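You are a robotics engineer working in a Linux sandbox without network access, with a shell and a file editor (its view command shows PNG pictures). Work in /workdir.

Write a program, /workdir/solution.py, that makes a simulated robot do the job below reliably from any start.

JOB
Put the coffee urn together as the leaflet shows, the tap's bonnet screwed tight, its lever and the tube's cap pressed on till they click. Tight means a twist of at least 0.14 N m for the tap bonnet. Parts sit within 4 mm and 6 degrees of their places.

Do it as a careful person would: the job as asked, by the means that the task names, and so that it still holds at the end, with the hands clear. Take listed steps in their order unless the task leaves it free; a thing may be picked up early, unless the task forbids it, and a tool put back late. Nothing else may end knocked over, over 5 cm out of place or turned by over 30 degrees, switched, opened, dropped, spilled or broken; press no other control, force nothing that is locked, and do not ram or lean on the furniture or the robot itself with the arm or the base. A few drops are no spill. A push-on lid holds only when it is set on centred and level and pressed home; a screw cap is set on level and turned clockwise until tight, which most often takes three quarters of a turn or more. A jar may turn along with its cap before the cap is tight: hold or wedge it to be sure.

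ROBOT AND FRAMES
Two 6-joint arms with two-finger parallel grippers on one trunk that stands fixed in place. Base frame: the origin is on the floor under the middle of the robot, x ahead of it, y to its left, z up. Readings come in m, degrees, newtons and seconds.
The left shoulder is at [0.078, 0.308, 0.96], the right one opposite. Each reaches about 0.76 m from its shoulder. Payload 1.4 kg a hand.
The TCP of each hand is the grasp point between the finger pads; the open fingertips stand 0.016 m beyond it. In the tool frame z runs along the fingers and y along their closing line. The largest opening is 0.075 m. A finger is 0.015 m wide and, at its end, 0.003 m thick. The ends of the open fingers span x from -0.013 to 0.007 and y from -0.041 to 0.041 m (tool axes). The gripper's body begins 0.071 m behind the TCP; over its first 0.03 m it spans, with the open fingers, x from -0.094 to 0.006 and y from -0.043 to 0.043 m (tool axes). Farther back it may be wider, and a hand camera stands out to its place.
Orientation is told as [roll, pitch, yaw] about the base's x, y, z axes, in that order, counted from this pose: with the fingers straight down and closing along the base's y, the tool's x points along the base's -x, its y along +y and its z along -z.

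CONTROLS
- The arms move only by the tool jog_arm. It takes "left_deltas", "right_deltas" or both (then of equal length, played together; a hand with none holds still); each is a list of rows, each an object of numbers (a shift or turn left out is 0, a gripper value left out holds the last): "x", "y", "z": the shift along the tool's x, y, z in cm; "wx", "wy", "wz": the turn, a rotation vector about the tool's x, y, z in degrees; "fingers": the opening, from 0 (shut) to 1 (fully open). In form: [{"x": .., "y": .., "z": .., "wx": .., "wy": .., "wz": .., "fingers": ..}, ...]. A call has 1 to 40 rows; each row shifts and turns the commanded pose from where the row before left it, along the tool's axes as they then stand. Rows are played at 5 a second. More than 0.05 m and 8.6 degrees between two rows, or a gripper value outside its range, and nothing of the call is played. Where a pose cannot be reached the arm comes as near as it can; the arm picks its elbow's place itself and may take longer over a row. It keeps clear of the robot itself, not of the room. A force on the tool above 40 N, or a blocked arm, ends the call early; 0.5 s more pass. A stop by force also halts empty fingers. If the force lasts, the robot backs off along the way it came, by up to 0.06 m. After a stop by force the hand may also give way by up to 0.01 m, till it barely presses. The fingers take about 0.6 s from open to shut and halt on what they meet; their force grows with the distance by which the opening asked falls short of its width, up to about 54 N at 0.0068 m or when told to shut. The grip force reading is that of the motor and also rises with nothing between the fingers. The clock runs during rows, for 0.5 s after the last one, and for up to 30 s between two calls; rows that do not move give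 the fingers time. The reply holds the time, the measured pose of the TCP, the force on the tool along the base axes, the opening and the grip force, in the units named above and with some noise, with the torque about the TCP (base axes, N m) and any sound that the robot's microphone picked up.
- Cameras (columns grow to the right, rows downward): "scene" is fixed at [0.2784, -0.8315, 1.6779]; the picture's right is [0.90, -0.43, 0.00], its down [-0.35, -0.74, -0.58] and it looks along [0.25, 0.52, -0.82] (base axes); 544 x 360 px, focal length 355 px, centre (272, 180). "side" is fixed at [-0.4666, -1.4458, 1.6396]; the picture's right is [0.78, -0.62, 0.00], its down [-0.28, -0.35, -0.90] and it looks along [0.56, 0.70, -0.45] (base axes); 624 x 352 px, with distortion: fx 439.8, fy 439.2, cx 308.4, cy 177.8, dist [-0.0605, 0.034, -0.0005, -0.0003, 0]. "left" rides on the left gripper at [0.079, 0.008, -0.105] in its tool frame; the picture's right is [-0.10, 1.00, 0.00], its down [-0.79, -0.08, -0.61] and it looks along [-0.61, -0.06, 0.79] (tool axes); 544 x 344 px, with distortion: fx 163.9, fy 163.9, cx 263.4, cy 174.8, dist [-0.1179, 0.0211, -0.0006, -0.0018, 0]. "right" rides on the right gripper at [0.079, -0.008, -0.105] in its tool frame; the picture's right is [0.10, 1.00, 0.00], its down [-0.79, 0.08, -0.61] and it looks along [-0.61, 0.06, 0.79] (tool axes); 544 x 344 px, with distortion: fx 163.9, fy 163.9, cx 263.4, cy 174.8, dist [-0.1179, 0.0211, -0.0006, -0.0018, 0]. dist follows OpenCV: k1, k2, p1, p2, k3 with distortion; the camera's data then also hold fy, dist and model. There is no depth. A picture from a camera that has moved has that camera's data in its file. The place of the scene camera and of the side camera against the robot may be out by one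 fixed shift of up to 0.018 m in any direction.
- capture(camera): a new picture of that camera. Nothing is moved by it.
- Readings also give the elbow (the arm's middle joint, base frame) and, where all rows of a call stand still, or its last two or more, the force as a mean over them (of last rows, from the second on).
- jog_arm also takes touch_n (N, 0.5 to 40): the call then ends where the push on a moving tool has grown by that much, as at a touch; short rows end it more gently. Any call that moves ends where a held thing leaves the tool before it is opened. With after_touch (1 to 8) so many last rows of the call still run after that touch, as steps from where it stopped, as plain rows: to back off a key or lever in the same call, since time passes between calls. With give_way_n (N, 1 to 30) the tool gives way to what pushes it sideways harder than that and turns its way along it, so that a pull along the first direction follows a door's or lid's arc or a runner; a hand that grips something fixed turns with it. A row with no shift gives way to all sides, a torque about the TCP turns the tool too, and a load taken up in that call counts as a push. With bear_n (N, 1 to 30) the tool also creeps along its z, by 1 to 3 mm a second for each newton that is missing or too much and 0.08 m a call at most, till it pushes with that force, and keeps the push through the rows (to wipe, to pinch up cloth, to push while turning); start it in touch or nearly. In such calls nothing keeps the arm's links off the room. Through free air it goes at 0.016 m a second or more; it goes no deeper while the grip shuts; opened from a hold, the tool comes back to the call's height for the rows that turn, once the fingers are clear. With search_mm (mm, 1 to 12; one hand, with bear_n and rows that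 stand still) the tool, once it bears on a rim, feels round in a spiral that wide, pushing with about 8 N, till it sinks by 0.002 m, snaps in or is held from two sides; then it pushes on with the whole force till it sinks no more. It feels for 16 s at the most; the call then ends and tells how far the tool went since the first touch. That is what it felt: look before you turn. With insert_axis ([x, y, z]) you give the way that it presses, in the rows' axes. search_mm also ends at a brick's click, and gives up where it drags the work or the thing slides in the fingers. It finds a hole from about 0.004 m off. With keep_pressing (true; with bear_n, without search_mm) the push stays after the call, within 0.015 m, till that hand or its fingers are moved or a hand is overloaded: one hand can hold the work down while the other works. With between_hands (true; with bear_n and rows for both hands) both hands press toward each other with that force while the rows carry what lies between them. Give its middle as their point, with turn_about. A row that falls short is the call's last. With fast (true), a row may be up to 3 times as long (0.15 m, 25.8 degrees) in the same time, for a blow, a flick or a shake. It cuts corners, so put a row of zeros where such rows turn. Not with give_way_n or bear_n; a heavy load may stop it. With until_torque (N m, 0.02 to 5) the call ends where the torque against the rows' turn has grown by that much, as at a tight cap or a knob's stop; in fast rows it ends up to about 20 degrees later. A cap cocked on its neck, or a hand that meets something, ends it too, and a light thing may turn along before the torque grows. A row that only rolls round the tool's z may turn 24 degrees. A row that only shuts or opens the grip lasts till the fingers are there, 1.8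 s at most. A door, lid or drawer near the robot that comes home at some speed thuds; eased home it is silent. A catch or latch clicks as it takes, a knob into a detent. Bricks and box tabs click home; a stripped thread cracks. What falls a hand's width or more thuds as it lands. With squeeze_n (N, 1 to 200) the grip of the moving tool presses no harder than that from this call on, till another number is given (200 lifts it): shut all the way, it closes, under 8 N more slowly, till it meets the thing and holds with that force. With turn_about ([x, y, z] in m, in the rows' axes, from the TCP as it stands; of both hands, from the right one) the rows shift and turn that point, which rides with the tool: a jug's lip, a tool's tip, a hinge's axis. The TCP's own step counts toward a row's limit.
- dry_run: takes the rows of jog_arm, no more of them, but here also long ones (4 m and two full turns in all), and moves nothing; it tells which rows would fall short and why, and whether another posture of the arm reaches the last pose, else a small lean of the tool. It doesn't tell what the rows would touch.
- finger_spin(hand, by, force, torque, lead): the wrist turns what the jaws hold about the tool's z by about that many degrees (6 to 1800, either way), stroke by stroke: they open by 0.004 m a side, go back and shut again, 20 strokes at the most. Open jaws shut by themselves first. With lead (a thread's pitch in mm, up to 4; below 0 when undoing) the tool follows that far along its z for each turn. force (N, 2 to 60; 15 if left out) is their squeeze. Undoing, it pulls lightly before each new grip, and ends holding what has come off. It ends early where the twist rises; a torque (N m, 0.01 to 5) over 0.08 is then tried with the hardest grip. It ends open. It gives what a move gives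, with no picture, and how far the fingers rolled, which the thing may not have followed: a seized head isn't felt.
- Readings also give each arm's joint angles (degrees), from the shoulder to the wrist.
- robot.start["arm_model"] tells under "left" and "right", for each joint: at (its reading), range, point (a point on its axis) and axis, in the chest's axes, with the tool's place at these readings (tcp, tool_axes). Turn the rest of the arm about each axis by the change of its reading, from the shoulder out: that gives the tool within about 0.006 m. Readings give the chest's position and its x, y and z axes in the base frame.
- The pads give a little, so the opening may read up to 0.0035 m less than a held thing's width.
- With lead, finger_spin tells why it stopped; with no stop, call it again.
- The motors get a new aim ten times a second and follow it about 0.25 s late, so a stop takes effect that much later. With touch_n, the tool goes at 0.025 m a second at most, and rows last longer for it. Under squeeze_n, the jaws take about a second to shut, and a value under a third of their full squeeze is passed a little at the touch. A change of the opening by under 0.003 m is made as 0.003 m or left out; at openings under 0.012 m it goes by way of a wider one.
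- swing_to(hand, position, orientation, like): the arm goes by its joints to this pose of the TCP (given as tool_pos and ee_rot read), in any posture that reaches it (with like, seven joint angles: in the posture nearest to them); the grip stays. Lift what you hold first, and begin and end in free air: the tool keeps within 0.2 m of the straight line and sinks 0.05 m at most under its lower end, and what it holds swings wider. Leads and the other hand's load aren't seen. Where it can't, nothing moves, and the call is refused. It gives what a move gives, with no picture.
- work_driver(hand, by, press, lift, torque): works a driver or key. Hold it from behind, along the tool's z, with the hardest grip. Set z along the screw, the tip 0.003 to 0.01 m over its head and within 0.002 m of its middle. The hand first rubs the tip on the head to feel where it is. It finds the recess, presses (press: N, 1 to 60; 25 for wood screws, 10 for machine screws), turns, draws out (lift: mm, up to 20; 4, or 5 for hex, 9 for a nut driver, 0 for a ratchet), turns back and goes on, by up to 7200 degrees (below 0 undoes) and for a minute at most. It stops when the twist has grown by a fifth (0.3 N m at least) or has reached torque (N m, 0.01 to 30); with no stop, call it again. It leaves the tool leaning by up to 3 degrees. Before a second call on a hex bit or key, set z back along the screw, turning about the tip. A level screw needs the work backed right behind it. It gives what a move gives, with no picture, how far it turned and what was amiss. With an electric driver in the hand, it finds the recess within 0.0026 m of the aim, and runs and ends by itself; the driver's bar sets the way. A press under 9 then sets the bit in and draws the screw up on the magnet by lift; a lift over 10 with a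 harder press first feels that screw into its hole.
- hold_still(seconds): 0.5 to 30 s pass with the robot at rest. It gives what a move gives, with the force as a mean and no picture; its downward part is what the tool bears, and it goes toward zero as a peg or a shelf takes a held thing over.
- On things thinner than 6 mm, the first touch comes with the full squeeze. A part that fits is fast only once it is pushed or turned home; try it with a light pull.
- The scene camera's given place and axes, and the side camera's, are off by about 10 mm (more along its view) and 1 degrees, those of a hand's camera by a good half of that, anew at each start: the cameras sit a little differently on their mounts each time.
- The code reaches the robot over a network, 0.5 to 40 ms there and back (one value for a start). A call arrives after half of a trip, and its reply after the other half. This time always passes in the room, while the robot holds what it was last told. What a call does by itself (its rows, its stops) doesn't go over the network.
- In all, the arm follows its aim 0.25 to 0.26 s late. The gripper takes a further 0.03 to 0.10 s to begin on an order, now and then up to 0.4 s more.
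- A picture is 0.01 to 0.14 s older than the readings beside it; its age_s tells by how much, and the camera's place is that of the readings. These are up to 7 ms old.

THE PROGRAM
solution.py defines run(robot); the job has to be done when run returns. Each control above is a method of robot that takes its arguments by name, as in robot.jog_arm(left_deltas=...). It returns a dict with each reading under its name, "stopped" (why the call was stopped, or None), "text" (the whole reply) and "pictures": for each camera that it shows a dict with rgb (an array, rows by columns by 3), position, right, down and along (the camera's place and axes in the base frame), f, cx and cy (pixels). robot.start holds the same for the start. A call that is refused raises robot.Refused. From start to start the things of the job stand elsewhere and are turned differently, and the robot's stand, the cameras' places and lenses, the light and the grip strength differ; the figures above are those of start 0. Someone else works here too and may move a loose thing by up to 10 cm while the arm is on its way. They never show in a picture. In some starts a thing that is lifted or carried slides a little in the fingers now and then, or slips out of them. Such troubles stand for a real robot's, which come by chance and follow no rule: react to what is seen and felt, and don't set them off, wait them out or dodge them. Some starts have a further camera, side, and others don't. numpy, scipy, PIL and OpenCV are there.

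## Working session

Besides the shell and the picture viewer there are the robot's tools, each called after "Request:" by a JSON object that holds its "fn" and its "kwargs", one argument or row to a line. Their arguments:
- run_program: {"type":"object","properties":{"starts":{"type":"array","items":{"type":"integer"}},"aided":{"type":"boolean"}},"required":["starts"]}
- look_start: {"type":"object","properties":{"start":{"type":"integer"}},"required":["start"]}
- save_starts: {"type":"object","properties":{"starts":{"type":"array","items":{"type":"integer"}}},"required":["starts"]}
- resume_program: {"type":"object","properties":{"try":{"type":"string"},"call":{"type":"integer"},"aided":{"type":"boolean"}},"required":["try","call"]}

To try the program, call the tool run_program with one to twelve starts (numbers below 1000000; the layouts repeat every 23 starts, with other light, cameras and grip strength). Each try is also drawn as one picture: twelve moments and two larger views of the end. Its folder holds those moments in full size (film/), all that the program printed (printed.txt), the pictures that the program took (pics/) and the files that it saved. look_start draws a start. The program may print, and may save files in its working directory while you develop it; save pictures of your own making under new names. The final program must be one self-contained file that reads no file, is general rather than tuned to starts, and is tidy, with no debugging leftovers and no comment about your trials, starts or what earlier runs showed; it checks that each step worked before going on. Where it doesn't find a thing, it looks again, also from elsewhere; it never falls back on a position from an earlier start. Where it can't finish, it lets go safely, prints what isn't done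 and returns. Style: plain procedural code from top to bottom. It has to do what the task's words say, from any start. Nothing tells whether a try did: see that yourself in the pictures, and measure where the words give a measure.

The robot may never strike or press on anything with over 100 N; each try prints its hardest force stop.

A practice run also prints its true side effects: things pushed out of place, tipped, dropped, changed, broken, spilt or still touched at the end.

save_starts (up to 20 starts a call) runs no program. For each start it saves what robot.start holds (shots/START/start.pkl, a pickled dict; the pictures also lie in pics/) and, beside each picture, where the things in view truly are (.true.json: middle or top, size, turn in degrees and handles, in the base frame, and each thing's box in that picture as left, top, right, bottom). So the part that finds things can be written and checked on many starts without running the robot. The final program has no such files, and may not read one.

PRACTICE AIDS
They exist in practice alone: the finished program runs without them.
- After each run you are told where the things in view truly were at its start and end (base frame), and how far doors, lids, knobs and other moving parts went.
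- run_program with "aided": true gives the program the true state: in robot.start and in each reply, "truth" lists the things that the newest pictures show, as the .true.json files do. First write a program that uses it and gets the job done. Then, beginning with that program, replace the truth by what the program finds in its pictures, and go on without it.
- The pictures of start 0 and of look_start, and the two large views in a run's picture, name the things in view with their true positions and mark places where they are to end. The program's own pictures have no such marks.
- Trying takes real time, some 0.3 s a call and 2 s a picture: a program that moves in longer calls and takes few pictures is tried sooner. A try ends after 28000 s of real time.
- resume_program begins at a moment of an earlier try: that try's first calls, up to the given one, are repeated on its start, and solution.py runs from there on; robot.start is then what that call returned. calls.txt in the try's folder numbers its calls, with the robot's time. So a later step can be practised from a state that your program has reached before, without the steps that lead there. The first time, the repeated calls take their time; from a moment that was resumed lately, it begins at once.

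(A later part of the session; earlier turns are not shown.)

```bash
cd /workdir && cat src/g_handle.py src/h_put.py
```

```text
# ---------------------------------------------------------------- taking hold

# Where the pads hold a thing: height on its axis, its width there, how far beyond the TCP (mm); and the squeeze (N).
GRIPS = {PLUNGER: (48, 9.2, 9, 25), SPRING: (11.5, 15.6, 11, 15), BONNET: (11.5, 42.5, 11, 20), LEVER: (11, 19.4, 11, 50), GLASS: (169, 12, 10, 25),
         CAP: (16, 29.2, 8, 50), STEM: (181, 9.8, 7, 50), BASKET: (62, 18, 7, 50), SPREADER: (13.5, 31.5, 12, 40), LID: (41, 35, 9, 50)}
PITCHES, HEADINGS = np.arange(0.0, 81, 5), np.arange(0.0, 360, 10)


def grip(name, heading, pitch):
    """The tool's pose in the axes of a thing that it holds."""
    height, _, beyond, _ = GRIPS[name]
    return shift(z=height / 1000) @ pointing(heading, pitch) @ shift(0.002, 0, -beyond / 1000)


def all_holds(name):
    """By pitch and heading."""
    return grip(name, HEADINGS[None, :], PITCHES[:, None])


def gape(name):
    """The opening with which the fingers go round a thing."""
    return GRIPS[name][1] / 1000 + 0.016


def backed(tool, distance):
    """The tool drawn back, half along the fingers and half upward."""
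    result = tool.copy()
    result[..., :3, 3] += distance * unit(UP - tool[..., :3, 2])
    return result


def ease(hand, tools, solids, width):
    """How comfortably the arm passes through each row of tool poses: up to 2, and below 0 where it cannot."""
    q = aim(hand, tools)
    joints = slack(q).min(-1)
    merit, able = np.full(joints.shape, -1.0), joints > 3
    if able.any():
        balls = hand_balls(width)
        far = length(balls[:, :3]) > 0.045 + width / 4
        body, tips = (clearance(hand, q[able].reshape(-1, 6), solids, b).reshape(-1, q.shape[-2]).min(1) for b in (balls[far], balls[~far]))
        twist = (np.abs(q[able][:, 0, 4] - 90) + np.abs(q[able][:, 0, 5])) / 1000
        merit[able] = np.where((body > 0.004) & (tips > 0.001), np.minimum(joints[able] / 25, 1) + np.minimum(body / 0.025, 1) - twist, -1)
    return merit


def ease_of_taking(hand, name, pose, holds):
    """For a thing that stands at this pose."""
    tools = pose @ holds
    return ease(hand, np.stack([tools, shift(z=0.035) @ tools, backed(tools, 0.045)], -3), room({name: pose}), gape(name))


def clear_for(hand):
    """The other arm goes out of the way."""
    travel(OTHER[hand], station(OTHER[hand], 45))


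def approach(hand, name, hold, width):
    """Go, looking twice on the way, till the open fingers stand round a thing."""
    def goal():
        return pose_of(name) @ hold

    clear_for(hand)
    set_fingers(hand, width)
    views = aim(hand, np.array([backed(goal(), far) @ turn("y", -more) for far in (0.13, 0.1, 0.07) for more in (0, 15)] + [backed(goal(), 0.045)]))
    travel(hand, views[np.argmax(np.minimum(clearance(hand, views, room(), tool_balls(hand)), 0.02))])
    expect(hand, name)
    travel(hand, aim(hand, backed(goal(), 0.04)), 0.01)
    expect(hand, name)
    glide(hand, backed(goal(), 0.008))
    glide(hand, goal())


def seat_in_fingers(hand, name):
    """The pads have centred the thing and set it square to their closing line."""
    hand_over(name, hand)
    HELD[hand], height = name, GRIPS[name][0] / 1000
    closing = POSE[name][1, :3]
    lean = unit(np.cross(UP, closing))
    centred = POSE[name] @ shift(z=height) @ nudge(np.r_[0, 0, 0, -closing[2] * lean]) @ shift(z=-height)
    centred[1, 3] = 0
    fixed = np.array([np.r_[closing, 0, 0, 0] / 0.0002, np.r_[0, 0, 0, lean] / 0.005])
    add_doubt(name, doubt(0.5, 0.5, 1, 0) + 400 * np.linalg.pinv(fixed.T @ fixed))
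    correct(hand, name, centred, fixed.T @ fixed)


def holding(hand):
    return abs(1000 * opening(hand) - GRIPS[HELD[hand]][1] + 1) < 4


def check_hold(hand):
    """If the thing has slipped out, it is to be sought below the hand."""
    if not holding(hand):
        name = HELD[hand]
        ASTRAY.add(name)
        believe(name, upright(pose_of(name)), doubt(20, 0.3, 0.1, 0))
        let_go(hand, None)
        raise Trouble(f"the {name} has slipped out of the {hand} hand")


def take(hand, name, hold):
    approach(hand, name, hold, gape(name))
    set_fingers(hand, 0, squeeze_n=GRIPS[name][3])
    seat_in_fingers(hand, name)
    check_hold(hand)
    glide(hand, shift(z=0.035) @ tool_pose(hand), 0.012)
    check_hold(hand)
    look(hand, name)


def let_go(hand, carrier):
    name = HELD.pop(hand)
    hand_over(name, carrier)
    set_fingers(hand, gape(name))
    slide(hand, backed(tool_pose(hand), 0.045))


def upright(pose):
    return standing(pose[0, 3], pose[1, 3], bearing(pose[:, 0]))


def set_down(hand, spot):
    """Stand the held thing on the table."""
    name = HELD[hand]
    spins = spot @ turn("z", HEADINGS)
    spot = spins[np.argmax([ease_of_taking(hand, name, pose, inverse(POSE[name])[None])[0] for pose in spins])]
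    travel(hand, aim(hand, shift(z=0.035) @ spot @ inverse(POSE[name])))
    check_hold(hand)
    look(hand, name)
    glide(hand, shift(z=0.008) @ spot @ inverse(POSE[name]))
    lower(hand, shift(z=-0.002) @ spot @ inverse(POSE[name]))
    let_go(hand, None)
    believe(name, upright(POSE[name]), doubt(4, 0.3, 0.1, 0))
    expect(hand, name)


def free_spots(name, hands, keep_off=()):
    """Places on the table for a thing, the best first: far from all others and from the balls to keep off, and handy for these hands."""
    radius = length(SKINS[name][:, :2]).max()
    spots = standing(*np.mgrid[0:1:0.02, -1:1:0.02].reshape(2, -1))
    reach = np.array([length(spots[:, :2, 3] - shoulder(hand)[:2]) for hand in hands])
    usable = (on_table(spots[:, :3, 3]) > radius - 0.01) & (reach.min(0) > 0.27) & (reach.max(0) < 0.62)
    spots, reach = spots[usable], reach[:, usable]
    axis = spots[:, None, :3, 3] + UP * np.array([0.01, 0.06, 0.11])[:, None]
    others = solids_of({other: pose for other, pose in placed_things().items() if other != name})
    gap = distances(others, axis).min(1)
    for ball in keep_off:
        gap = np.minimum(gap, length(axis - ball[:3]).min(1) - ball[3])
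    gap -= max(radius + 0.012, 0.04)
    order = np.argsort(np.abs(reach - 0.44).max(0) - 4 * np.minimum(gap, 0.05))
    return spots[order[gap[order] > 0]]


def set_aside(name, also_for=(), keep_off=()):
    """Move a thing to a free place, where these hands can take it too. False if there is no way."""
    for hand in sorted(SIDE, key=lambda hand: length(pose_of(name)[:3, 3] - shoulder(hand))):
        taking = ease_of_taking(hand, name, pose_of(name), all_holds(name))
        for spot in free_spots(name, {hand, *also_for}, keep_off)[:12] if taking.max() > 0 else ():
            merit = np.minimum(taking, ease_of_taking(hand, name, spot, all_holds(name)).max(1, keepdims=True)) + 0.1 * taking
            if merit.max() > 0.5:
                take(hand, name, all_holds(name).reshape(-1, 4, 4)[merit.argmax()])
                set_down(hand, spot)
                return True
    return False


# Where the fingertips press on a flat thing to draw it along: from its axis, and how high (m).
PRESS_AT = {SPREADER: (0.045, 0.004), LID: (0.066, 0.018)}


def draw_near(name):
    """Press on a flat thing that lies out of reach and draw it toward the nearer hand. False if there is no way."""
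    pose = pose_of(name)
    hand = min(SIDE, key=lambda hand: length(pose[:3, 3] - shoulder(hand)))
    inward, others = bearing(shoulder(hand) - pose[:3, 3]) - bearing(pose[:, 0]), room({name: None})
    for far, aside in [(far, aside) for far in (0.11, 0.07, 0.04) for aside in (0, -20, 20, -40, 40, -60, 60)]:
        way = turn("z", inward + aside)
        path = pose @ way @ shift(np.linspace(0, far, 16)) @ inverse(way)
        point = shift(*carry(way, np.array([[PRESS_AT[name][0], 0, PRESS_AT[name][1] + 0.006]]))[0])
        holds = point @ pointing(inward + 180, PITCHES[4:]) @ shift(-0.004, 0, -0.016)
        merit = np.minimum(*[ease_of_taking(hand, name, end, holds) for end in path[[0, -1]]]) - PITCHES[4:] / 200
        if merit.max() > 0 and distances(others, carry(shift(z=0.012) @ path, SKINS[name])).min() > 0.01:
            break
    else:
        return False
    approach(hand, name, holds[merit.argmax()], 0.014)
    lower(hand, shift(z=-0.012) @ tool_pose(hand))
    start = tool_pose(hand)
    tow(hand, path @ inverse(pose) @ start, -12)
    believe(name, upright(tool_pose(hand) @ inverse(start) @ pose_of(name)), doubt(12, 0.3, 0.1, 0))
    glide(hand, backed(tool_pose(hand), 0.07))
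    expect(hand, name)
    return True


# ---------------------------------------------------------------- putting in

# Where a part ends, in the urn's axes; how far above that it meets its guide, and how far above it is let go or worked home (mm).
SEATS = {PLUNGER: (TAP @ shift(z=0.078), 36, 2), SPRING: (TAP @ shift(z=0.097), 35, 18), BONNET: (TAP @ shift(z=0.1025), 29.5, 5),
         LEVER: (TAP @ shift(z=0.1205), 11.5, 4), GLASS: (GAUGE @ shift(z=0.083), 164, 8), CAP: (GAUGE @ shift(z=0.238), 21, 7),
         STEM: (shift(z=0.05), 15, 2), BASKET: (shift(z=0.162), 80, 5), SPREADER: (shift(z=0.224), 16, 3), LID: (shift(z=0.251), 12, 1)}
ON_TAP = (PLUNGER, SPRING, BONNET, LEVER)
THREAD = 0.002


def ease_of_putting(hand, name, holds):
    """For holds given as the tool's pose in the axes of the seat."""
    seat, mouth, free = SEATS[name]
    low, high = (pose_of(URN) @ seat @ shift(z=up / 1000) @ holds for up in (free, mouth + 20))
    return ease(hand, np.stack([low, high, backed(low, 0.045)], -3), room({name: None}), GRIPS[name][1] / 1000 + 0.012)


def ease_by_spin(hand):
    """For the part in the hand, turned on its seat by each of the HEADINGS."""
    name = HELD[hand]
    merit = ease_of_putting(hand, name, turn("z", HEADINGS) @ inverse(POSE[name]))
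    return np.where((name != LEVER) | (HEADINGS % 180 == 0), merit, -1)


def best_hold(hand, name):
    """How well the hand can both take the part and put it in, how well it can do the latter alone, and the hold for it."""
    holds = all_holds(name)
    taking, putting = ease_of_taking(hand, name, pose_of(name), holds), ease_of_putting(hand, name, holds)
    if name == BONNET:
        putting = np.minimum(putting, (putting > 1).sum(1, keepdims=True) / 8)
    putting = np.maximum(putting, np.roll(putting, len(HEADINGS) // 2, 1)) if name == LEVER else putting.max(1, keepdims=True)
    merit = np.minimum(taking, putting) + 0.1 * (taking + putting) - 0.005 * np.abs(PITCHES[:, None] - 30)
    return merit.max(), putting.max(), holds.reshape(-1, 4, 4)[merit.argmax()]


def over_seat(name, spin, up):
    """The tool's pose that holds the part so many mm over its seat."""
    return pose_of(URN) @ SEATS[name][0] @ turn("z", spin) @ shift(z=up / 1000) @ inverse(POSE[name])


def off_seat(name):
    """How far the part is from its seat: aside and above (mm), and tilted (degrees)."""
    pose = inverse(SEATS[name][0]) @ relative(URN, name)[0]
    return 1000 * length(pose[:2, 3]), 1000 * pose[2, 3], np.degrees(np.arccos(min(pose[2, 2], 1)))


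def press_home(hand):
    """Press down harder and harder, taking out any push to the side, till it clicks; then ease off."""
    clicks, start, ordered, idle, push = NOW["clicks"], angles(hand), read_tool(hand), reading(hand, "ft_force"), -8 * UP
    for _ in range(9):
        target = pushing(hand, start, push)
        stopped, ordered = jog(hand, rows_along([ordered, target]) + [{}] * 2)["stopped"], target
        felt = reading(hand, "ft_force") - idle
        if stopped or NOW["clicks"] > clicks or felt[2] > 28:
            break
        push = push + [0.7 * felt[0], 0.7 * felt[1], -5]
    if not stopped:
        jog(hand, rows_along([ordered, read_tool(hand)]) + [{}])
    return NOW["clicks"] > clicks


def orbit(hand, name, degrees, drop=0.0, **options):
    """Swing the hand round the thing's upright axis; gives the degrees that it went, and why it stopped."""
    start, count = tool_pose(hand), int(abs(degrees) / 8) + 1
    axis = shift(*pose_of(name)[:3, 3])
    poses = [as_read(hand, axis @ turn("z", degrees * k / count) @ shift(z=-drop * k / count) @ inverse(axis) @ start) for k in range(1, count + 1)]
    reply = jog(hand, rows_along([read_tool(hand)] + poses) + [{}], **options)
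    return wrap(bearing((tool_pose(hand) @ inverse(start))[:, 0]) - degrees / 2) + degrees / 2, reply["stopped"]


def screw_tight(hand, spin):
    """Turn the bonnet clockwise, stroke by stroke, till the twist stops the hand twice running."""
    free = ease_by_spin(hand)
    free = np.roll(free, -int(spin / 10)) > 0.6 * free.max()
    left, right = 10 * (np.argmin(free[:10].tolist() + [False]) - 1), 10 * np.argmin(free[:-10:-1].tolist() + [False])
    at, total, stops = 0.0, 0.0, 0
    while total < 1800:
        went, stopped = orbit(hand, BONNET, -right - at, THREAD * (right + at) / 360, until_torque=0.28)
        at, total = at + went, total - went
        stops = (stops + 1 if went > -30 else 1) if stopped else 0
        if stops >= 2:
            return total > 600
        set_fingers(hand, gape(BONNET))
        at += orbit(hand, BONNET, left - at)[0]
        slide(hand, over_seat(BONNET, spin + at, max(0, 5.7 - 1000 * THREAD * total / 360)))
        set_fingers(hand, 0, squeeze_n=30)
    return False


def offer(hand, spin, aside):
    """Line the part up over its seat and lower it. True if it has gone into its guide."""
    name, shares = HELD[hand], []
    _, mouth, free = SEATS[name]
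    for up in (12, 7, 3):
        check_hold(hand)
        shares.append(look(hand, name, URN))
        glide(hand, shift(*aside) @ over_seat(name, spin, mouth + up))
    if all(share[URN] < ABSENT for share in shares):
        lose(URN)
    if shares[-1][name] < ABSENT:
        return False
    lower(hand, shift(*aside) @ over_seat(name, spin, free))
    check_hold(hand)
    absent = look(hand, name, URN)[name] < ABSENT
    beside, above, tilt = off_seat(name)
    return not absent and beside < 4 and tilt < 6 and above < free + (8 if name in (LEVER, CAP) else 4)


def put_in(hand):
    """Fit the part in the hand to the urn. False if it does not go in as it is held."""
    name, merit = HELD[hand], ease_by_spin(hand)
    spin, (seat, mouth, _) = HEADINGS[merit.argmax()], SEATS[name]
    if merit.max() < 0:
        return False
    clear_for(hand)
    point = np.r_[(pose_of(URN) @ seat)[:2, 3], TABLE + (0.14 if name in ON_TAP else 0.26)]
    sight(hand, URN, point, aim(hand, over_seat(name, spin, mouth + 20)))
    travel(hand, aim(hand, over_seat(name, spin, mouth + 20)))
    for aside in ((0, 0), (0, 0), (-0.0015, 0), (0.0015, 0), (0, 0.0015), (0, -0.0015)):
        done = offer(hand, spin, aside)
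        if done and name in (BONNET, LEVER, CAP):
            done = screw_tight(hand, spin) if name == BONNET else press_home(hand)
            add_doubt(URN, doubt(2, 0, 0, 2))
        if done:
            let_go(hand, URN)
            believe(name, seat @ turn("z", spin), doubt(0.7, 0.7, 0.7, 2 * (name == LEVER)), URN)
            look(hand, URN, name)
            return True
        add_doubt(URN, doubt(1, 0, 0, 1))
        glide(hand, shift(z=(mouth + 20 - off_seat(name)[1]) / 1000) @ tool_pose(hand), 0.006)
    return False
```

```bash
cd /workdir && cat src/i_urn.py src/j_main.py; cat dev/tools.py
```

```text
# ---------------------------------------------------------------- bringing the urn within reach
#
# Held by its tap or a handle, the urn slides like a trailer: it rolls toward the hand and turns about a point beyond its axis.

# The places to hold it by: where, the width there (m), the hand's headings and its pitches.
URN_GRIPS = [(TAP @ shift(z=0.098), 0.0306, range(135, 226, 15), range(20, 71, 10))] + [
    (shift(0, 0.122 * side, 0.2158) @ turn("x", -side * lean), 0.012, (0, 180), range(-20, 61, 20)) for side in (-1, 1) for lean in (20, 45, 70)]
URN_BULK = np.array([(0, 0, 20, 95), (125, 0, 80, 15), (165, 0, 70, 25), (0, -110, 215, 35), (0, 110, 215, 35)]) / 1000
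WORK_ROOM = np.array([(0, 0, 20, 105), (165, 0, 50, 50), (190, 0, 150, 75), (0, -110, 215, 45), (0, 110, 215, 45)]) / 1000
HAND_BULK = np.array([(-5, 0, -25, 25), (-50, 0, -88, 52), (-44, 0, -150, 40), (75, 0, -110, 30)]) / 1000
# How far from the shoulder a part's seat may lie for easy work, and how far round the urn (degrees).
HANDY = {PLUNGER: (0.55, 85), SPRING: (0.55, 85), BONNET: (0.53, 72), LEVER: (0.55, 85), GLASS: (0.6, 110), CAP: (0.56, 110),
         STEM: (0.58, 180), BASKET: (0.57, 180), SPREADER: (0.56, 180), LID: (0.6, 180)}


def urn_holds():
    """The holds that keep the hand clear of the urn itself, with the pose of the point that it turns about, and the width."""
    own, result = solids_of({name: pose_of(name) for name in POSE if name == URN or ON.get(name) == URN}), []
    for place, width, headings, pitches in URN_GRIPS:
        balls, pivot = hand_balls(width + 0.016), turn("z", bearing(place[:2, 3])) @ shift(-0.08 ** 2 / length(place[:2, 3]))
        holds = place @ pointing(*np.reshape(np.meshgrid(headings, pitches), (2, -1))) @ shift(0.002, 0, -0.004)
        gaps = (distances(own, carry(pose_of(URN) @ holds, balls[:, :3])) - balls[:, 3]).min(1)
        result += [(hold, pivot, width) for hold in holds[gaps > 0.004]]
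    return map(np.array, zip(*result))


def awkwardness(poses, parts, fussy):
    """What it costs, counted in strokes, to fit these parts with the urn at each pose; the first part may be fussy."""
    total = 100 * np.maximum(0.09 - on_table(poses[:, :3, 3]), 0)
    for name in [name for name in parts if name in POSE]:
        seats, costs = (poses @ SEATS[name][0])[:, :2, 3], []
        far, round_ = HANDY[name] - fussy * (name == parts[0]) * np.array([0.025, 18])
        fetch = {hand: length(pose_of(name)[:2, 3] - shoulder(hand)[:2]) for hand in SIDE}
        for hand in SIDE:
            reach = length(seats - shoulder(hand)[:2])
            behind = np.abs(wrap(bearing(seats - poses[:, :2, 3]) - bearing(shoulder(hand) - poses[:, :3, 3]))) - round_
            handed = fetch[hand] > max(0.64, min(fetch.values()))
            costs.append((np.maximum(np.abs(reach - far + 0.13) - 0.13, 0) / 0.025) ** 2 + (np.maximum(behind, 0) / 15) ** 2
                         + handed * (20 if name in ON_BOARD else 2))
        total = total + np.min(costs, 0)
    return total


def plan_strokes(parts, fussy, stuck):
    """The cheapest of many random series of strokes: for each the hand, the hold, its width and the urn's poses; and the things in their way."""
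    holds, pivots, widths = urn_holds()
    things = [name for name in placed_things() if name != URN and ON[name] != URN]
    prices = np.array([2.0 if name in GRIPS and ON[name] is None and name not in stuck else 50.0 for name in things])

    def gaps(poses, balls):
        points = carry(poses, balls[:, :3])
        return np.stack([(distances(solids_of({name: pose_of(name)}), points, 0.17) - balls[:, 3]).min(-1) for name in things], -1)

    start, count, steps = pose_of(URN)[None], 30000, 8
    ends, costs, blocked, series = start, np.zeros(1), np.zeros((1, len(things)), bool), [[]]
    best = awkwardness(start, parts, fussy)[0], [], blocked[0]
    for _ in range(3):
        before, k, hands = RANDOM.integers(len(ends), size=count), RANDOM.integers(len(holds), size=count), RANDOM.choice(list(SIDE), count)
        turns = np.linspace(*RANDOM.normal(0, 9, (2, count)), steps, axis=1)
        pulls, yaws = RANDOM.uniform(0, 0.03, (count, 1)), np.cumsum(turns, 1)
        x, y = (np.cumsum(pulls * f(np.radians(yaws - turns / 2)), 1) for f in (np.cos, np.sin))
        paths = (ends[before] @ pivots[k])[:, None] @ standing(*np.pad([x, y, yaws], ((0, 0), (0, 0), (1, 0))), 0) @ inverse(pivots[k])[:, None]
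        tools, able = paths @ holds[k, None], np.zeros((count, steps + 1), bool)
        for hand in SIDE:
            able[hands == hand] = slack(aim(hand, tools[hands == hand])) > 8
            able[hands == hand, 0] &= slack(aim(hand, backed(tools[hands == hand, 0], 0.045))) > 5
        keep = able.all(1)
        if not keep.any():
            break
        before, k, hands, paths, tools = before[keep], k[keep], hands[keep], paths[keep], tools[keep]
        swept, pulled = gaps(paths[:, 1:], URN_BULK), np.cumsum(length(np.diff(tools[..., :3, 3], axis=1)), 1)
        blocked = blocked[before] | (swept < 0.012).any(1) | (gaps(tools, HAND_BULK) < 0.012).any(1)
        risk = (np.maximum(0.015 + 0.25 * pulled[..., None] - swept, 0) * ~(blocked & (prices < 50))[:, None]).max((1, 2))
        costs = costs[before] + 1 + pulled[:, -1] + (risk / 0.02) ** 2
        series = [series[b] + [(hand, holds[i], widths[i], path)] for b, hand, i, path in zip(before, hands, k, paths)]
        at_last = blocked | (gaps(paths[:, -1], WORK_ROOM) < 0.012)
        totals = costs + at_last @ prices + awkwardness(paths[:, -1], parts, fussy)
        if totals.min() < best[0]:
            best = totals.min(), series[totals.argmin()], at_last[totals.argmin()]
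        keep = np.argsort(totals + 50 * (costs + blocked @ prices + 1 > best[0]))[:300]
        ends, costs, blocked, series = paths[keep, -1], costs[keep], blocked[keep], [series[i] for i in keep]
    return best[1], [name for name, hit in zip(things, best[2]) if hit]


def haul(hand, hold, width, path):
    """Slide the urn through these poses. Held high up, it is lifted a little, or it would tip before it slides."""
    path = inverse(pose_of(URN)) @ path
    approach(hand, URN, hold, width + 0.016)
    set_fingers(hand, 0, squeeze_n=50)
    if abs(opening(hand) - width) < 0.005:
        start, tool = pose_of(URN), tool_pose(hand)
        path = [a @ nudge(share * apart(a, b)) for a, b in zip(path, path[1:]) for share in (1 / 3, 2 / 3, 1)]
        tow(hand, start @ np.array(path) @ inverse(start) @ tool, 9 if hold[2, 3] > 0.15 else 2)
        POSE[URN] = upright(tool_pose(hand) @ inverse(tool) @ start)
    ASTRAY.add(URN)
    set_fingers(hand, width + 0.016)
    slide(hand, backed(tool_pose(hand), 0.06))
    take_stock()


def bring_urn_near(parts, fussy=0):
    """Slide and turn the urn till the hands can fit these parts, and first move what is in its way."""
    stuck = []
    for _ in range(12):
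        strokes, in_the_way = plan_strokes(parts, fussy, stuck)
        if not strokes:
            return
        if in_the_way:
            balls = [(path, URN_BULK) for _, _, _, path in strokes] + [(path @ hold, HAND_BULK) for _, hold, _, path in strokes]
            balls += [(strokes[-1][3][-1:], WORK_ROOM)]
            balls = [np.r_[point, ball[3]] for poses, group in balls for points in carry(poses, group[:, :3]) for point, ball in zip(points, group)]
            if in_the_way[0] not in GRIPS or not sure(in_the_way[0]) or not set_aside(in_the_way[0], keep_off=balls):
                stuck.append(in_the_way[0])
        else:
            haul(*strokes[0])


# ---------------------------------------------------------------- the job

def parts_left():
    return [name for name in SEATS if ON.get(name) != URN]


def fetch(name):
    """Take a part so that it can be put in."""
    for attempt in range(5):
        if not sure(name):
            raise Trouble(f"the {name} is not found")
        options = {hand: best_hold(hand, name) for hand in SIDE}
        hand = max(SIDE, key=lambda hand: options[hand][0])
        if options[hand][0] > 0.3:
            return take(hand, name, options[hand][2])
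        hand = max(SIDE, key=lambda hand: options[hand][1])
        if not (options[hand][1] > 0.5 and (set_aside(name, [hand]) or name in PRESS_AT and draw_near(name))):
            bring_urn_near(parts_left(), attempt + 1)
    raise Trouble(f"the {name} cannot be taken so that it goes in")


def put_away(hand):
    spots = free_spots(HELD[hand], [hand])
    if not len(spots):
        raise Trouble(f"there is no free place for the {HELD[hand]}")
    set_down(hand, spots[0])


def next_step():
    """Go on from whatever state the work is in, till the next part is in."""
    for hand in list(HELD):
        check_hold(hand)
    take_stock()
    for hand, name in list(HELD.items()):
        if name != parts_left()[0] or not NOW["urn is near"]:
            put_away(hand)
    if not NOW["urn is near"]:
        bring_urn_near(parts_left())
        NOW["urn is near"] = True
    if not HELD:
        fetch(parts_left()[0])
    (hand, name), = HELD.items()
    if not put_in(hand):
        put_away(hand)
        raise Trouble(f"the {name} did not go in")


def run(robot):
    begin(robot)
    NOW["urn is near"], troubles = False, 0
    survey()
    while parts_left() and troubles < 15:
        try:
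            next_step()
        except Trouble as trouble:
            print("Trouble:", trouble)
            troubles += 1
            report(trouble)
    for hand in SIDE:
        travel(hand, station(hand, 45))
# ---- development helpers (exec'd after the source parts)
import pickle, time
np.set_printoptions(precision=4, suppress=True, linewidth=170)
LOG, SHOTS, TRUTH = [], [], {}
_call = call
def note_truth(r):
    t = r.get('truth')
    if t:
        for x in (t if isinstance(t, list) else t['things']): TRUTH[x['name']] = x
def call(control, **k):
    r = _call(control, **k); note_truth(r)
    LOG.append((len(LOG) + 1, control, k, {a: b for a, b in r.items() if a != 'pictures'}))
    if control == 'capture':
        p = dict(r['pictures'][k['camera']])
        p.update(cam=k['camera'], n=len(LOG), tag=NOW.get('tag', ''), read={a: b for a, b in NOW['reading'].items() if a not in ('pictures', 'truth', 'text', 'arm_model')}, truth=dict(TRUTH), held=dict(HELD), on=dict(ON), bent=dict(BENT), pose={a: b.copy() for a, b in POSE.items()})
        SHOTS.append(p)
    return r
def shot(cam, tag=''):
    NOW['tag'] = tag; return call('capture', camera=cam)['pictures'][cam]
def true_pose(t):
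    c = np.array(t['centre'], float); y = t['yaw']
    if t['name'] == URN:
        y -= 90; c[:2] -= 0.04184 * np.array([np.cos(np.radians(y)), np.sin(np.radians(y))])
    return standing(c[0], c[1], y, t['foot_top_z'][0])
def use_truth():
    for n, t in TRUTH.items():
        if n in SHAPES and n not in HELD.values(): believe(n, true_pose(t), doubt(0.5, 0.2, 0.1, 0.5))
def show(hand, tag=''):
    r = NOW['reading']
    extra = [l for l in r['text'].split('\n') if not l.startswith(('left_', 'right_', 'chest', 'time', 'left joints', 'right joints'))]
    print(len(LOG), tag, 't', r['time'], 'p', reading(hand, 'tool_pos'), 'F', r.get(hand + '_mean force', r[hand + '_ft_force']), 'T', r[hand + '_torque'], 'w', r[hand + '_gripper_width'], r[hand + '_gripper_force'], (r['stopped'] or '')[:60], [e for e in extra if not e.startswith('stopped')])
def tr(n):
    t = TRUTH[n]; print('   truth', n, true_pose(t)[:3, 3], 'yaw', t['yaw'], 'tilt', t.get('tilt'), t['foot_top_z'])
def experiment(robot, main):
    begin(robot); note_truth(robot.start)
    try: main()
    finally: pickle.dump(dict(log=LOG, shots=SHOTS, start=dict(robot.start)), open('data.pkl', 'wb'))
CAM0 = {h: np.array(m) for h, m in dict(
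    left=[[-0.10, -0.79, -0.61, 0.0794], [1.0, -0.08, -0.06, 0.0068], [0, -0.61, 0.79, -0.1034], [0, 0, 0, 1]],
    right=[[0.10, -0.79, -0.61, 0.080], [1.0, 0.08, 0.06, -0.0067], [0, -0.61, 0.79, -0.105], [0, 0, 0, 1]]).items()}
def rand_view(hand, target, dist, margin=0.035, pitch=(-15, 65), down=(0, 90), n=3000, spread=0.5):
    "a random free pose from which the target is in the clear part of the picture"
    R = RANDOM
    ax = pointing(bearing(target - shoulder(hand)) + R.uniform(-110, 110, n), R.uniform(*pitch, n), R.normal(0, 18, n))
    d = unit(np.c_[R.uniform(-spread, spread, n), R.uniform(-0.7, -0.05, n), np.ones(n)]) * R.uniform(*dist, n)[:, None]
    p = carry(CAM0[hand], d); off = np.einsum('nij,nj->ni', ax[:, :3, :3], p)
    look = np.einsum('nij,nj->ni', ax[:, :3, :3], unit(p - CAM0[hand][:3, 3])); el = np.degrees(np.arcsin(-look[:, 2]))
    ax[:, :3, 3] = target - off; q = joints_for(hand, ax)
    ok = (slack(q) > 3) & (el > down[0]) & (el < down[1]); q = q[ok]
    if len(q): q = q[clearance(hand, q, room(hand), tool_balls(hand)) > margin]
    if not len(q): return None
    q = q[:4]; return q[np.argmin(np.abs(q - angles(hand)).max(1))]
def visit(hand, target, dist, tag, **k):
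    q = rand_view(hand, np.array(target), dist, **k)
    if q is None: print('no view', tag); return
    try: travel(hand, q, 0.03)
    except Trouble as e: print(tag, e); return
    jog(hand, [{}]); shot(hand, tag); use_truth()

def draw(picture, names=None, k=2.0, gamma=0.75):
    im = cv2.resize(np.clip((picture['rgb'] / 255.) ** gamma * 255, 0, 255).astype(np.uint8), None, fx=k, fy=k, interpolation=cv2.INTER_CUBIC)
    hand = ON[picture['camera']]
    for n in (names or [n for n in SHAPES if n in POSE] + ([hand] if hand else [])):
        pose = inverse(pose_of(picture['camera'])) @ pose_of(n)
        S_ = finger_edges(picture['width']) if n in SIDE else edge_samples(SHAPES[n], 3 * max(length(pose[:3, 3]), 0.1) / picture['f'])
        P, _, sh = outline(S_, pose)
        if n not in SIDE: sh = edge_scores(picture, S_, pose, 1)[1] & unhidden(picture, n, S_, pose)
        for u in project(picture, carry(pose, P))[sh]: cv2.circle(im, tuple(((u + .5) * k * 16 - 8).astype(int)), 12, (255, 0, 255), -1, cv2.LINE_AA, 4)
    return im
class Fake:
    class Refused(Exception): pass
    def __init__(s, start): s.start = start
def mont(ims, out='/workdir/pics/a.png', cols=3, scale=1.0, labels=None):
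    import sys; sys.path.insert(0, '/workdir/dev'); import mont as M; M.mont(ims, out, cols, scale, labels)

# ---- overlays, checkpoints
import os
VERB = dict(fit=[], on=True, base=0)
_trial = trial
def trial(picture, name, *a, **k):
    f = _trial(picture, name, *a, **k); VERB.setdefault('all', []).append(f); return f
_observe = observe
def observe(picture, name, *a, **k):
    VERB['all'] = []; r = _observe(picture, name, *a, **k); VERB['pic'] = picture; fs = [f for f in VERB['all'] if f]
    if fs:
        f = ([f for f in fs if f['share'] == r] or fs)[0]
        VERB['fit'].append('%s%s%s %.2f/%d/%.0f' % ('' if r >= SEEN else '!', name.split()[-1], '' if f is fs[0] else '~%.2f' % fs[0]['share'], f['share'], f['count'], f['surprise']))
    return r
def ncall(): return VERB['base'] + len(LOG)
def note(*a):
    with open('notes.txt', 'a') as f: print(ncall(), '%.0fs' % NOW['reading']['time'], *a, file=f)
_look = look
def look(hand, *first, **k):
    VERB['fit'].clear(); r = _look(hand, *first, **k)
    os.makedirs('dbg', exist_ok=True); p = VERB['pic']
    cv2.imwrite('dbg/%04d.png' % ncall(), np.vstack([draw(p), cv2.resize(np.clip((p['rgb'] / 255.) ** .75 * 255, 0, 255).astype(np.uint8), None, fx=2, fy=2, interpolation=cv2.INTER_CUBIC)])[..., ::-1])
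    extra = ''
    if URN in TRUTH and 'truth' in NOW['reading'] and TRUTH[URN].get('tilt'): extra = 'URN TILT %s' % TRUTH[URN]['tilt']
    if hand in HELD and HELD[hand] in TRUTH and 'truth' in NOW['reading']:
        n = HELD[hand]; t = TRUTH[n]; P = pose_of(n); mid = carry(P, np.array([[0, 0, SKINS[n][:, 2].max() / 2]]))[0]
        extra += '| held err %s tilt est %.1f true %s' % (np.round(1000 * (np.array(t['centre']) - mid), 1), np.degrees(np.arccos(min(1, P[2, 2]))), t.get('tilt'))
    note('look', hand, ' '.join(VERB['fit']), extra); return r
def checkpoint():
    pickle.dump(dict(NOW={a: b for a, b in NOW.items() if a not in ('robot', 'reading')}, POSE=POSE, ON=ON, BENT=BENT, HELD=HELD, TRUTH=TRUTH, ASTRAY=ASTRAY), open('ck%04d.pkl' % ncall(), 'wb'))
def restore(run, n, robot=None):
    d = pickle.load(open(glob.glob(f'/workdir/runs/{run}*/ck{n:04d}.pkl')[0], 'rb')); VERB['base'] = n
    for a, b in d.items(): globals()[a].update(b)
    if robot is not None:
        NOW['robot'] = robot; take_readings(robot.start); note_truth(robot.start)
def resume(robot, run, n, main):
    restore(run, n, robot)
    try: main()
    finally: pickle.dump(dict(log=LOG, shots=SHOTS, start=dict(robot.start)), open('data.pkl', 'wb'))
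import glob
def rel(name, to=None):
    "true place of a thing in the urn's true axes (mm)"
    t = TRUTH[name]; U = true_pose(TRUTH[URN]); c = carry(inverse(U), np.array([t['centre']]))[0]
    return '%s true in urn %s z %s tilt %s yaw %.0f' % (name, np.round(1000 * c[:2], 1), np.round(1000 * (np.array(t['foot_top_z']) - TABLE), 1), t.get('tilt'), wrap(t['yaw'] - TRUTH[URN]['yaw']))
def est(name):
    P = relative(URN, name)[0]; return '%s est in urn %s tilt %.1f' % (name, np.round(1000 * P[:3, 3], 1), np.degrees(np.arccos(min(1, P[2, 2]))))

# ---- step notes
def both(name):
    return (est(name) + ' | ' + rel(name)[len(name) + 1:]) if name in TRUTH and URN in TRUTH and name in POSE else (est(name) if name in POSE and URN in POSE else name)
def state(hand):
    r = NOW['reading']; heard = [l for l in r['text'].split('\n') if l.startswith('heard')]
    return 'F %s w %.1f %s %s' % (r.get(hand + '_ft_force'), 1000 * opening(hand), (r.get('stopped') or '')[:50], heard or '')
def wrap_note(fname, after):
    f = globals()[fname]
    def g(*a, **k):
        held = dict(HELD); r = f(*a, **k); after(held, r, *a, **k); return r
    globals()[fname] = g
def urn_note():
    return 'urn est %s %.0f' % (POSE[URN][:2, 3], bearing(POSE[URN][:, 0])) + (' true %s %.0f tilt %s' % (true_pose(TRUTH[URN])[:2, 3], wrap(TRUTH[URN]['yaw'] - 90), TRUTH[URN].get('tilt')) if URN in TRUTH else '')
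def report(trouble):
    import traceback
    checkpoint(); note('TROUBLE', str(trouble), [f.name for f in traceback.extract_tb(trouble.__traceback__) if f.name != 'g'][2:], [state(h) for h in SIDE],
                       [(n, TRUTH[n]['centre'], TRUTH[n].get('tilt'), TRUTH[n]['yaw']) for n in ASTRAY if n in TRUTH])
if not os.environ.get('KIN'):
    wrap_note('take', lambda held, r, hand, name, hold: note('TAKEN', hand, 'pitch %.0f' % np.degrees(np.arccos(-hold[2, 2])), both(name), state(hand)))
    wrap_note('lower', lambda held, r, hand, goal: note('lowered', 'left %.1f' % (1000 * (tool_pose(hand) - goal)[2, 3]), both(HELD[hand]) if hand in HELD else '', state(hand)))
    wrap_note('let_go', lambda held, r, hand, carrier: note('LET GO', both(held[hand])))
    wrap_note('haul', lambda held, r, hand, hold, width, path: note('HAULED', hand, width, 'planned', path[-1][:2, 3], '%.0f' % bearing(path[-1][:, 0]), urn_note()))
    wrap_note('press_home', lambda held, r, hand: note('pressed', r, both(HELD[hand]), state(hand)))
    wrap_note('orbit', lambda held, r, hand, name, deg, *a, **k: note('orbit %.0f went %.0f' % (deg, r[0]), r[1], both(name), reading(hand, 'torque')) if deg < 0 else None)
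    wrap_note('draw_near', lambda held, r, name: note('DRAWN', r, both(name)))
    _find = find
    def find(name, pictures):
        old = pose_of(name) if name in POSE else None; _find(name, pictures)
        if 'table' in NOW: note('FIND', name, None if old is None else old[:2, 3], '->', (pose_of(name)[:3, 3], round(bearing(pose_of(name)[:, 0]))) if sure(name) else None, 'true', (true_pose(TRUTH[name])[:3, 3], round(bearing(true_pose(TRUTH[name])[:, 0])), TRUTH[name].get('tilt')) if name in TRUTH else '?')
    wrap_note('put_in', lambda held, r, hand: checkpoint())
    wrap_note('bring_urn_near', lambda held, r, *a: checkpoint())
    wrap_note('survey', lambda held, r: (note('SURVEY', urn_note(), [n for n in SHAPES if n not in POSE]), checkpoint()))
def go_on():
    troubles = 0
    while parts_left() and troubles < 6:
        try: next_step()
        except Trouble as trouble: troubles += 1; report(trouble)
    note('END', parts_left())
    for n in SEATS: note('  final', both(n))
def replay(run, ck, n):
    "offline: the filter of a checkpoint, with the picture of call n"
    d = pickle.load(open(glob.glob(f'/workdir/runs/{run}*/data.pkl')[0], 'rb')); restore(run, ck)
    base = len(open(glob.glob(f'/workdir/runs/{run}*/calls.txt')[0]).read().strip().split('\n')) - len(d['log'])
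    s = [s for s in d['shots'] if s['n'] + base == n][0]; take_readings(s['read']); TRUTH.update(s['truth'])
    return prepare(s['cam'], s)

_run = run
def full(robot):
    note_truth(robot.start); t0 = time.time()
    try: _run(robot)
    finally:
        note('END', parts_left(), 'real %.0f' % (time.time() - t0))
        for n in SEATS: note('  final', both(n))
        pickle.dump(dict(log=LOG, shots=SHOTS, start=dict(robot.start)), open('data.pkl', 'wb'))
```

```bash
cd /workdir && cat dev/nt.sh dev/sm.sh; W=260 dev/nt.sh 032_start7 | sed -n 1,200p | awk '$1>=140 && $1<=200' | cut -c1-330 | head -50
```

```text
#!/bin/bash
# dev/nt.sh RUN [from to] : notes; without a range the looks are left out
f=$(ls -d /workdir/runs/$1*|head -1)/notes.txt
if [ -z "$2" ]; then grep -v ' look \| orbit \| final ' $f; else awk -v a=$2 -v b=$3 '$1>=a && $1<=b' $f; fi | sed -E 's/ est in urn//; s/true in urn //; s/stopped in row [0-9]+ \([a-z]+ hand\): /!/; s/the force on the to.*//; s/ +/ /g; s/\[ /[/g; s/tap |coffee |sight |pump |urn lid/ /g' | cut -c1-${W:-210}
#!/bin/bash
# dev/sm.sh RUN : the unusual notes only
for d in /workdir/runs/$1*; do echo "== ${d##*/}: $(grep -c lowered $d/notes.txt) lowered, $(grep -c 'URN TILT' $d/notes.txt) tilted looks, moves: $(grep -o '[a-z]*~[0-9.]* [0-9.]*' $d/notes.txt | tr '\n' ',')"
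grep -v ' look \| orbit \| final \| TAKEN \| lowered \| LET GO \| pressed True\|SURVEY' $d/notes.txt | sed -E 's/ est in urn//; s/true in urn //; s/stopped in row [0-9]+ \([a-z]+ hand\): /!/; s/the force on the to[^,]*//; s/array//g; s/ +/ /g; s/\[ /[/g; s/tap |coffee |sight |pump //g; s/([0-9]\.[0-9]{3})[0-9]+/\1/g' | cut -c1-${W:-230}; done
142 214s lowered left 10.4  spring [158.6 7.4 125.7] tilt 2.1 | [158.2 6.9] z [121. 147.] tilt 45 yaw -37 F [0.9, -1.5, 1.3] w 15.9 !
154 226s lowered left 9.1  spring [158.2 7. 124.5] tilt 2.8 | [158.2 6.9] z [121. 147.] tilt 47 yaw -38 F [-1.3, 1.5, -0.1] w 15.9 !
165 237s lowered left 8.9  spring [158.4 9.9 124.4] tilt 3.1 | [158.3 9.9] z [120. 147.] tilt 50 yaw -38 F [-0.1, 0.1, -0.3] w 15.9 !
168 244s TROUBLE the left arm was stopped: !the arm was blocked; the commanded pose is now the measured one ['put_away', 'set_down', 'travel'] ['F [2.3, -1.2, -0.3] w 15.9 stopped in row 22 (left hand): the arm was blocked ', 'F [-0.1, 0.0, 0.0] w 14.5 stopped
174 256s TROUBLE the left arm was stopped: !
178 263s TROUBLE the left arm was stopped: !the arm was blocked (forearm on something outside); the commanded pose is now the measured one ['put_away', 'set_down', 'travel'] ['F [1.4, -0.8, 0.3] w 15.9 stopped in row 15 (left hand): the arm was blocked ', 'F [
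182 271s TROUBLE the left arm was stopped: !the arm was blocked (forearm on something outside); the commanded pose is now the measured one ['put_away', 'set_down', 'travel'] ['F [1.7, -1.0, 0.0] w 15.9 stopped in row 15 (left hand): the arm was blocked ', 'F [
186 279s TROUBLE the left arm was stopped: !the arm was blocked (forearm on something outside); the commanded pose is now the measured one ['put_away', 'set_down', 'travel'] ['F [1.1, 2.1, 1.1] w 15.9 stopped in row 15 (left hand): the arm was blocked ', 'F [-
190 286s TROUBLE the left arm was stopped: !the arm was blocked; the commanded pose is now the measured one ['put_away', 'set_down', 'travel'] ['F [1.4, -1.2, 1.6] w 15.9 stopped in row 16 (left hand): the arm was blocked ', 'F [0.1, 0.5, 0.3] w 14.5 stopped i
195 296s TROUBLE the left arm was stopped: !the arm was blocked (forearm on something outside); the commanded pose is now the measured one ['put_away', 'set_down', 'travel'] ['F [1.9, 0.8, 1.3] w 15.9 stopped in row 15 (left hand): the arm was blocked ', 'F [-
200 304s TROUBLE the left arm was stopped: !the arm was blocked (forearm on something outside); the commanded pose is now the measured one ['put_away', 'set_down', 'travel'] ['F [2.6, -0.6, 1.1] w 15.9 stopped in row 14 (left hand): the arm was blocked ', 'F [
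```

```bash
cd /workdir && sed -n 150,182p runs/032_start7/calls.txt | cut -c1-220; ls runs/032_start7/dbg | tr '\n' ' '
```

```text
150 220.0 s jog_arm
151 221.2 s jog_arm
152 223.2 s jog_arm
153 224.7 s jog_arm
154 226.2 s jog_arm
155 226.3 s capture
156 228.3 s jog_arm
157 228.3 s capture
158 229.7 s jog_arm
159 229.7 s capture
160 231.0 s jog_arm
161 231.0 s capture
162 232.3 s jog_arm
163 234.2 s jog_arm
164 235.8 s jog_arm
165 236.9 s jog_arm
166 237.0 s capture
167 239.0 s jog_arm
168 244.0 s jog_arm
169 247.7 s jog_arm
170 248.8 s jog_arm
171 251.4 s jog_arm
172 251.4 s capture
173 251.7 s capture
174 255.6 s jog_arm
175 259.1 s jog_arm
176 259.1 s capture
177 259.4 s capture
178 263.3 s jog_arm
179 266.8 s jog_arm
180 266.8 s capture
181 267.1 s capture
182 270.9 s jog_arm
0020.png 0021.png 0025.png 0027.png 0041.png 0042.png 0062.png 0064.png 0069.png 0071.png 0073.png 0075.png 0077.png 0080.png 0083.png 0086.png 0087.png 0091.png 0093.png 0098.png 0100.png 0102.png 0104.png 0106.png 0110.png 0112.png 0114.png 0116.png 0120.png 0122.png 0124.png 0126.png 0132.png 0134.png 0136.png 0138.png 0143.png 0145.png 0147.png 0149.png 0155.png 0157.png 0159.png 0161.png 0166.png 0172.png 0173.png 0176.png 0177.png 0180.png 0181.png 0184.png 0185.png 0188.png 0189.png 0193.png 0194.png 0198.png 0199.png 0202.png 0203.png 0207.png 0208.png 0212.png 0213.png 0217.png 0218.png 0221.png 0222.png 0225.png 0226.png 0229.png 0230.png 0233.png 0235.png 0237.png 0239.png 0243.png 0246.png 0249.png 0250.png 0254.png 0256.png 0261.png 0263.png 0265.png 0267.png 0269.png 0273.png 0275.png 0277.png 0279.png 0283.png 0285.png 0287.png 0289.png 0293.png 0295.png 0297.png 0299.png 0303.png 0305.png 0307.png 0309.png 0313.png 0315.png 0317.png 0319.png 0323.png 0326.png 0331.png 
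```

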